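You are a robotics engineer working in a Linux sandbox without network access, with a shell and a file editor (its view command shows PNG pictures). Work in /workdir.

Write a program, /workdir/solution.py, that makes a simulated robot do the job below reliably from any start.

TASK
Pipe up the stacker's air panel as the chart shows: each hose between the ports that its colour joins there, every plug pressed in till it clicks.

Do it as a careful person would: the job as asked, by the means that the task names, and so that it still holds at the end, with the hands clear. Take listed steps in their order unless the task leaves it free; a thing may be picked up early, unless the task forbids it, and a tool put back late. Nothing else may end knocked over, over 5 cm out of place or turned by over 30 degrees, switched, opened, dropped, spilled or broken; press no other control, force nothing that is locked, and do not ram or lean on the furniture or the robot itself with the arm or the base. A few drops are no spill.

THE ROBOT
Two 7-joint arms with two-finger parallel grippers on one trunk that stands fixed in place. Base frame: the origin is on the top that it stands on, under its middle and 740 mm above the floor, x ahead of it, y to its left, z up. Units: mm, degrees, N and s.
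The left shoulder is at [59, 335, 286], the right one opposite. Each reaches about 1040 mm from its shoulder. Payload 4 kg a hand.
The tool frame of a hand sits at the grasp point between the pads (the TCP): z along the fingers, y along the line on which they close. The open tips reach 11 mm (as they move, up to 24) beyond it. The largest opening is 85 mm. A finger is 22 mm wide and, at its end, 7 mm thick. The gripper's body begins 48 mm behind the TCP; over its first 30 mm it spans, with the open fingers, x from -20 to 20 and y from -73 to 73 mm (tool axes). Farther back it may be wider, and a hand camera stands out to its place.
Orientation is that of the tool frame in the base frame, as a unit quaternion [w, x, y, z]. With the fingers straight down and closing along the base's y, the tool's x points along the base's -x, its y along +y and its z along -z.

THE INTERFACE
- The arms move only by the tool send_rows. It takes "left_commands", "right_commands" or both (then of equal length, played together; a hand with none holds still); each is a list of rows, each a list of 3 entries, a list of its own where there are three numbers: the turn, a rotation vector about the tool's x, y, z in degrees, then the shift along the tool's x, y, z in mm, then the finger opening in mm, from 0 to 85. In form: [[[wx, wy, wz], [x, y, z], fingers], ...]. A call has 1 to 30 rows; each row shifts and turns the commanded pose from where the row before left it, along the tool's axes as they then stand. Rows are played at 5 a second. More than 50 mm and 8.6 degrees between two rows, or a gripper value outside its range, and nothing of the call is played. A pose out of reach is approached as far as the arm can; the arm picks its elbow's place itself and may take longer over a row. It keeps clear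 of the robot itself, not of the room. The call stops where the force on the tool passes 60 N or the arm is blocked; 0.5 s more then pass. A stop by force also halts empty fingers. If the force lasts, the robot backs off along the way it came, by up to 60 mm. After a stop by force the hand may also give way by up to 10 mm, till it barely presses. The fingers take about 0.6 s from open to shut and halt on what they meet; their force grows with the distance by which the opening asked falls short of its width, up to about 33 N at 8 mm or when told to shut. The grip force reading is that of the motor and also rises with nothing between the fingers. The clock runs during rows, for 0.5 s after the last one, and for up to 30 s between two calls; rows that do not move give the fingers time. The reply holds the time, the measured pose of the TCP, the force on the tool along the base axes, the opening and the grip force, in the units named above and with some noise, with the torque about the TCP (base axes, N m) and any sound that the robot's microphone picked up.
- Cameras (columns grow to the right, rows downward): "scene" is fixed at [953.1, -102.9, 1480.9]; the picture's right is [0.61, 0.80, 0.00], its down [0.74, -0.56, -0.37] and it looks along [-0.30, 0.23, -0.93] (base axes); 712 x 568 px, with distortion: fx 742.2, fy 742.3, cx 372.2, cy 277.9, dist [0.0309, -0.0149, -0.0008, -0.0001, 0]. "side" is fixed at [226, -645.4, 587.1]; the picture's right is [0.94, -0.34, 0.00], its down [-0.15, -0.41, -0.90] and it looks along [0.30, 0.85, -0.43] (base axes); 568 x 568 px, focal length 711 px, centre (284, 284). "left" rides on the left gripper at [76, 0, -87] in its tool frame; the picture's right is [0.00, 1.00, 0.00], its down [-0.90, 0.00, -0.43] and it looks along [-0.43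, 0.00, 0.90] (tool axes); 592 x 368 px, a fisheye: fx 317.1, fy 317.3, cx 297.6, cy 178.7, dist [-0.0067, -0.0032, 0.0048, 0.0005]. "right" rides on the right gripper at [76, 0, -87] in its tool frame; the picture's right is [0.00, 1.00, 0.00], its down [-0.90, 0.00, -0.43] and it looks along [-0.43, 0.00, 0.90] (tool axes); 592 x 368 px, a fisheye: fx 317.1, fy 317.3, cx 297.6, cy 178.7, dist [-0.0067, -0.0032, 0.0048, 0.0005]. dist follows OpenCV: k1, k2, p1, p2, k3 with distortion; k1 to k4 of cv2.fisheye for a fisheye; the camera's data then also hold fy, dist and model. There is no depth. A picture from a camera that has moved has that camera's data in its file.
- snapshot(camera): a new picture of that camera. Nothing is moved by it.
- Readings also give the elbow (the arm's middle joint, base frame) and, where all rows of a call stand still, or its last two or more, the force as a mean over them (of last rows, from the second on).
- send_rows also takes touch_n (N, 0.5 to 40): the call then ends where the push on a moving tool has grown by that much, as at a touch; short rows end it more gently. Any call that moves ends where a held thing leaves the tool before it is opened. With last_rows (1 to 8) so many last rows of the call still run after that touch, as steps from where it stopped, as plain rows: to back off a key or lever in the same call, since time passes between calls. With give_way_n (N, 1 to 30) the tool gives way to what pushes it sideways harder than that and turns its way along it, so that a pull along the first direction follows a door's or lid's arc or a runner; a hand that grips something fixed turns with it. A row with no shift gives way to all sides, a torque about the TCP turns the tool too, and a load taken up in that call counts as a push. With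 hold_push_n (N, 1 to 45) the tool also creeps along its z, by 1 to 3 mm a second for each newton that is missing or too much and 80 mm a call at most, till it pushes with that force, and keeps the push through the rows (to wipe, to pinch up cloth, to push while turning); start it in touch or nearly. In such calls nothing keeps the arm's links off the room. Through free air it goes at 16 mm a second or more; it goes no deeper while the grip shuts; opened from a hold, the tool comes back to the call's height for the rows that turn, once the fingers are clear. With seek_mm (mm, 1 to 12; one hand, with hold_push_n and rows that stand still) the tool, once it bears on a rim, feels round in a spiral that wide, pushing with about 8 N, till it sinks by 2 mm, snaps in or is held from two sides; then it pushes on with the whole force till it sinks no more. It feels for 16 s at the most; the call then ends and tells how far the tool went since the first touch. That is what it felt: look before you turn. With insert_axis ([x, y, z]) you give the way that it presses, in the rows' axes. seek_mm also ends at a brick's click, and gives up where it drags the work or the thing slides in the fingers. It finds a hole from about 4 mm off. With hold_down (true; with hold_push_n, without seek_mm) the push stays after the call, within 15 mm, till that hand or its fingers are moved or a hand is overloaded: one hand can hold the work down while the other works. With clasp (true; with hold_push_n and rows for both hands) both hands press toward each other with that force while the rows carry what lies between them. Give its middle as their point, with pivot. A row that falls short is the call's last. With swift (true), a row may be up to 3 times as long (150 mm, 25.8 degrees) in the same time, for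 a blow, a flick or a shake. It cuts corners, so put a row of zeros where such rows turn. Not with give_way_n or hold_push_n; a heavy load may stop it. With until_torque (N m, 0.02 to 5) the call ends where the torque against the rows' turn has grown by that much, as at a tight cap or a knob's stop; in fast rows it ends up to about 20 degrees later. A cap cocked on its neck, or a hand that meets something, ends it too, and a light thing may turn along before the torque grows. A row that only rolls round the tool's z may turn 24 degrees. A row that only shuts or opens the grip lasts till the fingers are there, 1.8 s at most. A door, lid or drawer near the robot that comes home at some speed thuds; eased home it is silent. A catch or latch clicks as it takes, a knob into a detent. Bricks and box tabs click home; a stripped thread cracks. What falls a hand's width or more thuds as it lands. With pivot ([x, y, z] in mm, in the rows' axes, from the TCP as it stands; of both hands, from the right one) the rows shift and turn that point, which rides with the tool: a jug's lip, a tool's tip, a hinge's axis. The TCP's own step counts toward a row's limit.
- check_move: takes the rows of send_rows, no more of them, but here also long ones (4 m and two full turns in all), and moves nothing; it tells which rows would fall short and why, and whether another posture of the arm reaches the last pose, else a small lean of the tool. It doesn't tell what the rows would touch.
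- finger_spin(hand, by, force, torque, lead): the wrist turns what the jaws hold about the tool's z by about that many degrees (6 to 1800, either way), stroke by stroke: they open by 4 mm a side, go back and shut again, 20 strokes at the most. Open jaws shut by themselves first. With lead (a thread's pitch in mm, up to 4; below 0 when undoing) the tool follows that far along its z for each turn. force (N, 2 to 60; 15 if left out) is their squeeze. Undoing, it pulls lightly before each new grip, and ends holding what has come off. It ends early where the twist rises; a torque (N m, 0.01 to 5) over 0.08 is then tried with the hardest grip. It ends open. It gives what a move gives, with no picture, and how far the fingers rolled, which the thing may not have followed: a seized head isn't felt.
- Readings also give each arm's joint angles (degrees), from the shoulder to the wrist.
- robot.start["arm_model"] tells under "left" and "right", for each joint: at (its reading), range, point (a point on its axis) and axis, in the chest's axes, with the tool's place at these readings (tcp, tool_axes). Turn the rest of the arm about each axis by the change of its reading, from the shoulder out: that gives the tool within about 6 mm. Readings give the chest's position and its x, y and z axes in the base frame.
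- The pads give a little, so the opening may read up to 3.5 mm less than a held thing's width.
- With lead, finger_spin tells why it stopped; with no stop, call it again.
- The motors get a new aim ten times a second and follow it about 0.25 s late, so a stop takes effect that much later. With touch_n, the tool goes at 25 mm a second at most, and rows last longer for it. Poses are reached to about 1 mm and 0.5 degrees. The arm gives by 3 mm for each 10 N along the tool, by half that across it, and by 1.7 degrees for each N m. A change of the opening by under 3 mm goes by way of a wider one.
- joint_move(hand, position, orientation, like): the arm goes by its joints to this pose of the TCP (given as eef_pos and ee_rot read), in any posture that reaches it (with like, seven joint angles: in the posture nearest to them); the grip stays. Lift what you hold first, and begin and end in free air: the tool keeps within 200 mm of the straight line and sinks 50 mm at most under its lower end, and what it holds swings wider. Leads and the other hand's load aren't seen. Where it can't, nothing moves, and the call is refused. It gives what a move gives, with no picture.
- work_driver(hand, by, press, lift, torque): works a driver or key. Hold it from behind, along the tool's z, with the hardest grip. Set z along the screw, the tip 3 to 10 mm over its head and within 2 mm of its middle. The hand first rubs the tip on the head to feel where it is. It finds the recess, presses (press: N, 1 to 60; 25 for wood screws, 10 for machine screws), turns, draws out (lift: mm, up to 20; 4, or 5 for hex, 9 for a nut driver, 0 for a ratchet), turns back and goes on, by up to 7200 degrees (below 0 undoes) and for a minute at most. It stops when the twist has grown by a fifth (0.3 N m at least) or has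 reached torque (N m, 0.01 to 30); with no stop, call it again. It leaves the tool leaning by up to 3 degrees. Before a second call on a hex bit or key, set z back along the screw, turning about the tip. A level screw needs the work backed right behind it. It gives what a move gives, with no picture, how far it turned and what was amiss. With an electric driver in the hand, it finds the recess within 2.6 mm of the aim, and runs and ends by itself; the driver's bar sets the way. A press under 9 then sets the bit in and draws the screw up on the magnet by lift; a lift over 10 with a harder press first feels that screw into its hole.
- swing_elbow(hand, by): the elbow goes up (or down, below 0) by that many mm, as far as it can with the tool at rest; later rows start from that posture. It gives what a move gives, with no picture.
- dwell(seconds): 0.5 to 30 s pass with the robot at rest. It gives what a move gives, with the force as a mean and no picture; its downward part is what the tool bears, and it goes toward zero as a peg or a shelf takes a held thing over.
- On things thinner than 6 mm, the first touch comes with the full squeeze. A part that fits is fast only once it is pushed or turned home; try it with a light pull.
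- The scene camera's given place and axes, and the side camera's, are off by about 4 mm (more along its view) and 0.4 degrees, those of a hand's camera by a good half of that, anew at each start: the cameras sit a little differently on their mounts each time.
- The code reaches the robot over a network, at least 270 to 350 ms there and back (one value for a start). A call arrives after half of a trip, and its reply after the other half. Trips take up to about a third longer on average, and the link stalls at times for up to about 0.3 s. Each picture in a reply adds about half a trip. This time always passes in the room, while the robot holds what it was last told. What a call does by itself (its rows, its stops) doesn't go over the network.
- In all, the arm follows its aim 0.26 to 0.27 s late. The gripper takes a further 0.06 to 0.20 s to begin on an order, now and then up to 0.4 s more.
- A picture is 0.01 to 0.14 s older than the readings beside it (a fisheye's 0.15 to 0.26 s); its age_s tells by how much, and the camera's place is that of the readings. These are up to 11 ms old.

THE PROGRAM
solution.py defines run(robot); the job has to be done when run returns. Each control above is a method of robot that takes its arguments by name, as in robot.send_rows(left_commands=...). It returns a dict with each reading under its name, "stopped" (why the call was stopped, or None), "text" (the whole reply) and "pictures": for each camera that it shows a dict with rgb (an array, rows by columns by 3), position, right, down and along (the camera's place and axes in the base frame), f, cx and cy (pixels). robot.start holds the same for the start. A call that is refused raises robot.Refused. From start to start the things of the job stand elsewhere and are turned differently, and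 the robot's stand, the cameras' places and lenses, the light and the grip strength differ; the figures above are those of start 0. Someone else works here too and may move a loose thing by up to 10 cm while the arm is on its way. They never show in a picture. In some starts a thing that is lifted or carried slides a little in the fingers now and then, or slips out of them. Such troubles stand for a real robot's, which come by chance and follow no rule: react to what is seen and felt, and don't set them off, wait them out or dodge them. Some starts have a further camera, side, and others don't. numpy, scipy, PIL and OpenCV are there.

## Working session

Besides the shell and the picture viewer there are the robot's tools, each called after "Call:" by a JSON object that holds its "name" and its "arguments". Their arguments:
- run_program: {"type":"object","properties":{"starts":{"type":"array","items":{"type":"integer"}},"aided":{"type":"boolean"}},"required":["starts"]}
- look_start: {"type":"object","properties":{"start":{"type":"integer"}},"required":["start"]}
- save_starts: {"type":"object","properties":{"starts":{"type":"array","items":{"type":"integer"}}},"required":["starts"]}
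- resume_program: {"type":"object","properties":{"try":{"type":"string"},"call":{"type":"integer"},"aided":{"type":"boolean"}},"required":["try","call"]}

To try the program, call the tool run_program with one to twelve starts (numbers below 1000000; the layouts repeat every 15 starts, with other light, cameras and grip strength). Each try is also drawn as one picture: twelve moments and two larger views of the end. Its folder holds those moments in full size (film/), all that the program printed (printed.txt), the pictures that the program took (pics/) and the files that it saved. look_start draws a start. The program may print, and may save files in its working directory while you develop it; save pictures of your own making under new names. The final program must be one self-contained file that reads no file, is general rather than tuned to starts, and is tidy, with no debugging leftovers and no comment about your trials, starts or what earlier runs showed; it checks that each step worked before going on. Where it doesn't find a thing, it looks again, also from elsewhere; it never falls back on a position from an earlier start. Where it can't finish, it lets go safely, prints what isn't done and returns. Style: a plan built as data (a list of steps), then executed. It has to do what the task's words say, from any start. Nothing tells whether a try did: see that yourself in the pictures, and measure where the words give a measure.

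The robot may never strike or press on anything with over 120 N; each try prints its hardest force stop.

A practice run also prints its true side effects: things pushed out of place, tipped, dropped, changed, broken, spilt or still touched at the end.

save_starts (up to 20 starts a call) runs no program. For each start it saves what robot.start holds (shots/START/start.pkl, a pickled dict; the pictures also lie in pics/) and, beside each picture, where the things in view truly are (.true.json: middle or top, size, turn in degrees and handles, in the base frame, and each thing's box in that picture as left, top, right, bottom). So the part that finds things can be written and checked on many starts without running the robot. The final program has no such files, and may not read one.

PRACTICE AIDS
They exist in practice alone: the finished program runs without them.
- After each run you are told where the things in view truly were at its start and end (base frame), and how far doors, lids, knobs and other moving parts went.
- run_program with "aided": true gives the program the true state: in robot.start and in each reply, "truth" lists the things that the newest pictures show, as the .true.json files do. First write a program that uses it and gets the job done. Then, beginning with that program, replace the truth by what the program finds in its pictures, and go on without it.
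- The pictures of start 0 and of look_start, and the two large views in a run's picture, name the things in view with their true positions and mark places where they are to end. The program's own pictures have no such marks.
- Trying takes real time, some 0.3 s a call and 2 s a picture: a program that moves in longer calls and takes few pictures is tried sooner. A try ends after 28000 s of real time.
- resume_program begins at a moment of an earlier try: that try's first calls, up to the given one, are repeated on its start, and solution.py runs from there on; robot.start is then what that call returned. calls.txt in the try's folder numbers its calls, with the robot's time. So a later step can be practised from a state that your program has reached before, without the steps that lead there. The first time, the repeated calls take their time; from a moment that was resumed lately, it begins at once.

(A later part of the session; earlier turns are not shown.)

```bash
cd /workdir/runs; f() { grep -v "^      miss\|text:\|route cost" $1/log.txt | sed -E 's/cpu [0-9]+ (real [0-9]+ )?//; s/ +/ /g; s/\.0([,\)\]])/\1/g' | cut -c1-170; }; for r in 007_start9 007_start6; do echo $r; f $r | grep -B3 "^!!" | grep -v "^--" | cut -c1-170 | head -80; done
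```

```text
007_start9
 #20 look left (look<take) true [([255.0, 249.0, 8.0], 178.0, 90), ([208.0, 250.0, 8.0], 178.0, 90)]
 in-hand err (n,y,a) [-0. 0.3 1.4] tilt believed 90 true 90
 #21 t=60 l rows 7 p[252.1 232.2 122.8] q[ -95 -46 -142 118 10 63 -141] F[-0.3 0.1 -0.4] w16.2 
!! fit the green hose: joint_move was refused: it found no way there; nothing moved
 in-hand err (n,y,a) [-0. -0.4 1.3] tilt believed 90 true 90
 #36 t=102 l rows 7 p[209.2 237.6 126.2] q[ -93 -40 -140 123 3 62 -143] F[-0.4 -0.2 0.1] w16.0 
 #37 t=107 l dq 9 p[114.8 216.7 153. ] q[ -90 -16 -144 133 -4 60 -122] F[ 0.2 0.2 -0.4] w16.0 
!! fit the green hose: joint_move was refused: it found no way there; nothing moved
 #69 t=197 l dq 1 p[108.2 554.1 96.1] q[ 78 -49 132 114 34 77 -13] F[ 0.5 -0.9 0. ] w31.4 
 #70 look left (look<take) true [([140.0, 475.0, 69.0], 125.0, 1), ([76.0, 508.0, 24.0], 135.0, 5)]
 refresh [ 74.4 508.5 26.7] ax[ 45 34 -83] m0.99 s1 err[-0.9 1. 1.5] tilt 34/5
!! fit the green hose: the green plug isn't where it was
 #77 t=220 l dq 0 p[154.7 767.3 92.6] q[-49 53 18 82 17 74 144] F[0.2 0.4 0.6] w31.4 
 #78 look left (look<take) true [([126.0, 765.0, 8.0], -159.0, 90), ([82.0, 748.0, 8.0], -159.0, 90)]
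 refresh [ 80.3 750.8 8. ] ax[ 34 -94 0] m0.69 s2 err[-1.2 1.4 0. ] tilt 90/90 | [128.7 764.6 15.3] ax[ 20 -87 -45] m0.64 s1 err[ 3. -1.7 6.7] tilt 64/90
!! fit the black hose: the black plug isn't where it was
 #96 t=274 l rows 8 touch=4 p[305.9 621.1 76.6] q[-9 55 18 97 29 69 33] F[ 1.1 0.9 -3. ] w16.0 stopped in row 5 (left hand): the force on the tool changed by as much as w
 #97 t=292 l rows 3 hold_=20 seek_=5 p[307.2 619.7 70.9] q[-8 59 18 95 28 71 30] F[ 0.3 -0.3 7.4] w16.0 [[1.0, -1.3, -3.1]] 
 #98 t=309 l rows 3 hold_=28 seek_=5 p[307.6 622.6 70.2] q[-12 60 17 90 25 76 32] F[ 0.3 -0.2 8.4] w16.0 [[0.6, 2.9, -0.8]] 
!! fit the black hose: the black plug didn't click into D
 #102 t=317 l dq 2 p[112.5 765.8 86.1] q[-47 53 43 87 -13 68 59] F[ 0. 0.3 -0.6] w32.4 
 #103 look left (look_at<look_at) true [([250.0, 614.0, 40.0], -115.0, 89), ([222.0, 564.0, 20.0], -108.0, 67)]
 refresh 
!! fit the black hose: no loose black plug is in view
 #119 t=360 r dq 5 p[246.2 403.1 247. ] q[ 66 57 -5 30 -16 76 162] F[ 0.9 0.9 -0.6] w85.2 
 #120 look right (look_at<look_at) true [([102.0, 243.0, 8.0], -169.0, 90), ([55.0, 235.0, 8.0], -170.0, 90)]
 #121 t=365 r dq 1 p[182. 397.1 629. ] q[ 56 33 -18 39 -38 60 120] F[0. 0.5 0. ] w85.2 
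!! fit the yellow hose: joint_move was refused: it found no way there; nothing moved
 #128 t=379 r dq 2 p[375.4 26.1 420.7] q[ 47 23 -2 56 1 101 131] F[-0.7 -0.6 -0.5] w32.2 
 #129 t=389 l dq 2 p[354.2 439.1 634.8] q[ 59 -19 21 72 -129 -108 -6] F[-0.2 -0.3 0.4] w32.4 
 #130 t=393 l dq 8 p[346.2 252.1 269.3] q[ 71 -1 11 133 -131 -63 -35] F[ 0.6 -0.6 0.6] w32.4 
!! fit the yellow hose: joint_move was refused: it found no way there; nothing moved
 refresh [101.3 240.3 8. ] ax[-19 98 0] m0.99 s1 err[-1. -1.2 0. ] tilt 90/90 | [ 58. 232.3 14. ] ax[-13 99 0] m0.97 s1 err[ 2.8 -1.2 6. ] tilt 90/90
first_plug yellow left cost 14.4 tilt 55 plug [-307.1 231.7 14. ] x-from -82 -> B from -75 top 114
 #137 t=418 l dq 2 p[202.7 174.6 224.5] q[ 71 20 -7 116 -159 -83 -28] F[ 0. -0.4 0.6] w32.4 
!! fit the yellow hose: joint_move was refused: it found no way there; nothing moved
 refresh [324.4 238.5 9. ] ax[-20 98 1] m0.99 s2 err[-0.9 0. 1. ] tilt 89/90 | [371.3 248. 8. ] ax[-20 98 0] m0.97 s2 err[-1. -0.5 0. ] tilt 90/90
first_plug blue left cost 5.3 tilt 45 plug [-301.7 -34.7 9. ] x-from -169 -> P from -45 top 109
 #145 t=443 l dq 3 p[442.3 185.1 281.8] q[ 93 -20 66 131 -148 -21 34] F[-0.5 0.1 0.3] w32.4 
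!! fit the blue hose: joint_move was refused: it found no way there; nothing moved
 #155 t=477 l dq 1 p[372.1 530.9 951. ] q[ 51 -4 27 63 -71 -88 32] F[ 0.2 -0.1 -0.1] w32.4 
 #156 t=479 l dq 0 p[619.3 446. 605.7] q[ 34 21 19 82 -96 -79 1] F[-0.3 -0.3 -0.2] w32.4 
 #157 t=482 l dq 1 p[501.9 527.7 171.9] q[ 16 46 10 101 -122 -69 -30] F[-0.4 0.6 0.6] w32.4 
!! fit the blue hose: joint_move was refused: it found no way there; nothing moved
first_plug blue left cost 7.1 tilt 35 plug [-293.6 -82.5 11.7] x-from -175 -> AIR from -135 top 112
 #164 t=499 l dq 0 p[578.2 254.5 145.2] q[ -15 61 -45 55 -159 -93 -40] F[ 0.2 -0.6 -0.5] w32.4 
 #165 t=501 l dq 0 p[514.9 274.1 107.6] q[ -4 54 -31 71 -154 -88 -36] F[-1.1 0.3 -0.1] w32.4 
!! fit the blue hose: joint_move was refused: it found no way there; nothing moved
 in-hand err (n,y,a) [ 0. 0.4 -0.1] tilt believed 90 true 90
 #178 t=531 l rows 7 p[311.9 765.4 128.9] q[ -65 66 -24 42 -159 -110 -3] F[-0.1 1. -0.7] w16.0 
 #179 t=539 l dq 1 p[301.7 772.8 371.4] q[ -49 37 -9 50 -148 -109 25] F[ 0.2 0.4 -0.5] w16.0 
!! fit the red hose: joint_move was refused: it found no way there; nothing moved
 #190 t=573 l dq 0 p[386.5 793.9 99.2] q[102 -69 113 63 60 94 49] F[ 0.2 -0.5 0. ] w32.5 
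 #191 look left (look<take) true [([352.0, 733.0, 8.0], 66.0, 90), ([375.0, 783.0, 8.0], 62.0, 90)]
 refresh [375.2 782.7 8.8] ax[-88 47 9] m0.86 s2 err[-1.1 0.4 0.9] tilt 85/90 | [352.7 732.7 9.4] ax[-92 39 0] m0.85 s2 err[-0.7 0.3 1.4] tilt 90/90
!! fit the red hose: the red plug isn't where it was
 #210 t=626 l rows 7 touch=4 p[129.2 650.5 90.1] q[-82 51 20 93 -28 85 -4] F[ 0.3 -0.5 1.4] w16.1 stopped in row 5 (left hand): the force on the tool changed by as much a
 #211 t=632 l rows 3 hold_=20 seek_=5 p[121.6 655.1 78.8] q[-83 54 20 91 -28 87 -3] F[-0.7 0. 7.5] w16.1 [[-7.5, 4.5, -11.3]] stopped in row 3 (left hand): it sank and be
 #212 t=646 l rows 3 hold_=28 seek_=5 p[111.6 663.8 60.5] q[-86 60 19 85 -28 91 -2] F[-1.4 1.6 8.7] w16.1 [[-10.1, 8.6, -18.1]] stopped in row 3 (left hand): it sank and 
!! fit the red hose: the red plug didn't click into DOWN
 #213 t=647 l rows 1 p[111.6 663.8 60.4] q[-86 60 19 85 -28 91 -2] F[-0.1 0.2 0.1] w33.1 
 #214 t=649 l rows 6 p[ 87.3 706.7 101. ] q[-89 60 20 74 -26 102 -5] F[-0.8 0.1 0.7] w32.6 
 #215 look left (look<let_go) true [([116.0, 653.0, 26.0], -45.0, 63), ([172.0, 599.0, 20.0], -33.0, 64)]
!! Not done: fit the green hose; fit the black hose; fit the yellow hose; fit the blue hose; fit the red hose
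007_start6
 #15 t=55 l dq 3 p[640.5 359.8 116.7] q[ 23 70 12 47 -145 -95 -4] F[0.2 0.5 0.5] w31.4 
 #16 look left (look<take) true [([750.0, 548.0, 8.0], 138.0, 90), ([714.0, 580.0, 8.0], 138.0, 90)]
 refresh [715.8 581.3 8.4] ax[-59 -80 8] m0.72 s1 err[1. 0.1 0.6] tilt 86/90 | [579.9 349.9 124.5] ax[-63 77 5] m0.57 s1 err[-171.1 -196.9 116.6] tilt 87/90
!! fit the black hose: the black plug isn't where it was
 refresh [751.2 548.9 8. ] ax[-70 -71 0] m0.71 s1 err[ 0.2 -0.2 0. ] tilt 90/90 | [716. 580.8 8. ] ax[-69 -73 0] m0.70 s2 err[ 0.9 -0.3 0. ] tilt 90/90
first_plug None
staging None
!! fit the black hose: the black hose is out of reach
 #29 t=100 l dq 1 p[684.9 594.1 121.3] q[-27 51 1 64 -13 54 151] F[-0.9 -0.6 0.6] w31.4 
 #30 look left (look<take) true [([750.0, 548.0, 8.0], 138.0, 90), ([714.0, 580.0, 8.0], 138.0, 90)]
 refresh [716. 581.5 8. ] ax[-68 -73 0] m0.82 s2 err[1. 0.4 0. ] tilt 90/90 | [751.3 549.6 8. ] ax[-67 -75 0] m0.74 s2 err[0.3 0.5 0. ] tilt 90/90
!! fit the black hose: the black plug isn't where it was
 refresh [809. 458.7 8. ] ax[-82 -57 0] m0.96 s2 err[1.7 0.8 0. ] tilt 90/90 | [781.3 497.8 8. ] ax[-81 -58 0] m0.95 s2 err[2.1 0.9 0. ] tilt 90/90
first_plug None
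staging None
!! fit the red hose: the red hose is out of reach
 refresh [808.4 458. 8. ] ax[-82 -57 0] m0.96 s2 err[1.1 0.2 0. ] tilt 90/90 | [780.8 497.2 8.5] ax[-81 -58 11] m0.95 s2 err[1.6 0.4 0.7] tilt 84/90
first_plug None
staging None
!! fit the red hose: the red hose is out of reach
 refresh [808.8 458.8 9. ] ax[-82 -55 13] m0.92 s2 err[1.6 0.9 1.2] tilt 82/90 | [781. 497.8 8. ] ax[-85 -53 0] m0.86 s2 err[1.7 1. 0. ] tilt 90/90
first_plug None
staging None
!! fit the red hose: the red hose is out of reach
 #57 look left (look<take) true [([398.0, 223.0, 8.0], 140.0, 90), ([359.0, 254.0, 8.0], 142.0, 90)]
 in-hand err (n,y,a) [-0. -0.2 0.2] tilt believed 90 true 90
 #58 t=172 l rows 7 p[388.5 212. 127.5] q[ 66 34 13 124 -132 -50 32] F[ 0.4 -0.5 -0.1] w16.0 
!! fit the yellow hose: joint_move was refused: it found no way there; nothing moved
 #70 look left (look<take) true [([407.0, 219.0, 8.0], 141.0, 90), ([360.0, 254.0, 8.0], 147.0, 90)]
 in-hand err (n,y,a) [-1.5 0.5 0.2] tilt believed 98 true 90
 #71 t=199 l rows 7 p[397.8 207.1 124.2] q[ 30 49 -42 121 -110 -87 6] F[ 0.1 -1.4 0.4] w16.0 
!! fit the yellow hose: joint_move was refused: it found no way there; nothing moved
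 in-hand err (n,y,a) [-1.8 0.5 -0.3] tilt believed 98 true 90
 #84 t=224 l rows 7 p[400.5 208.5 125. ] q[ 30 50 -41 117 -113 -89 7] F[ 0.1 0.1 -0.3] w15.9 
 #85 t=230 l dq 2 p[400.4 209.1 175. ] q[ 30 42 -42 116 -118 -91 14] F[ 0. -0.5 -0.9] w15.9 
!! fit the yellow hose: joint_move was refused: it found no way there; nothing moved
 refresh [385.1 130.1 8. ] ax[67 75 0] m0.95 s1 err[1.1 0.2 0. ] tilt 90/90 | [421.4 98.9 8. ] ax[67 74 0] m0.92 s1 err[1.4 0. 0. ] tilt 90/90
 #94 t=247 l rows 5 p[367.2 112.3 41.6] q[ 53 52 -20 112 -118 -66 11] F[ 0.4 -0.7 -0.3] w32.4 
 #95 t=249 l rows 5 touch=6 p[374.9 118.3 29.5] q[ 53 53 -18 113 -116 -65 9] F[-0.7 0.3 1.5] w32.4 stopped in row 5 (left hand): the force on the tool changed by as much 
!! fit the green hose: the fingers met something on their way to the green plug
 in-hand err (n,y,a) [-2.1 0.3 0.1] tilt believed 103 true 90
 #107 t=275 l rows 7 p[377.3 119.2 127.7] q[ 56 47 -21 111 -120 -81 14] F[ 0.8 -0.8 -0.4] w16.0 
 #108 t=279 l dq 1 p[484.8 208.3 223.1] q[ 43 24 -10 130 -95 -60 -21] F[ 0.8 -0.5 -0.6] w16.0 
!! fit the green hose: joint_move was refused: it found no way there; nothing moved
 refresh [485.6 150.8 8. ] ax[94 33 0] m0.97 s2 err[ 1. -0.7 0. ] tilt 90/90 | [496.9 124.2 8. ] ax[88 47 0] m0.97 s2 err[ 0.3 -0.1 0. ] tilt 90/90
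 #119 t=307 l rows 5 p[459.4 141.4 41.5] q[ 69 48 22 130 -72 -29 -3] F[ 0.2 -1. -0.6] w32.3 
 #120 t=309 l rows 5 touch=6 p[470.5 145.1 31.6] q[ 67 50 21 130 -68 -30 -5] F[-0.6 0.3 0.5] w32.3 stopped in row 5 (left hand): the force on the tool changed by as much 
!! fit the green hose: the fingers met something on their way to the green plug
 #152 t=400 l dq 1 p[642. 223.1 97.1] q[ -8 69 -16 39 -14 94 -60] F[0.1 0.5 0.7] w32.7 
 #153 look left (look<take) true [([537.0, 199.0, 73.0], -18.0, 1), ([609.0, 179.0, 24.0], -17.0, 5)]
 refresh [608.8 176.4 24.7] ax[ 22 54 -81] m0.97 s2 err[ 0.1 -1.8 -0.5] tilt 36/5
!! fit the blue hose: the blue plug isn't where it was
 #162 t=427 l dq 3 p[614.1 155.3 96.6] q[ 6 70 -34 34 23 101 -26] F[-0.6 0.6 0.1] w32.7 
 #163 look left (look<take) true [([537.0, 199.0, 73.0], -18.0, 1), ([610.0, 184.0, 23.0], 5.0, 17)]
 refresh [602.3 185.6 15.2] ax[ 1 -37 -93] m0.88 s1 err[-7.7 1. -9.2] tilt 21/17
!! fit the blue hose: the blue plug isn't where it was
 #181 t=471 l rows 6 p[619.3 212.1 127.3] q[ 22 70 -6 29 27 110 37] F[0. 0.5 0.3] w32.3 
 #182 look left (look<let_go) true [([537.0, 199.0, 73.0], -18.0, 1), ([594.0, 255.0, 59.0], 33.0, 1)]
 #183 look scene (seat_second<fit) true [([537.0, 199.0, 73.0], -18.0, 1), ([594.0, 255.0, 59.0], 33.0, 1)]
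!! Not done: fit the black hose; fit the red hose; fit the yellow hose; fit the green hose
```

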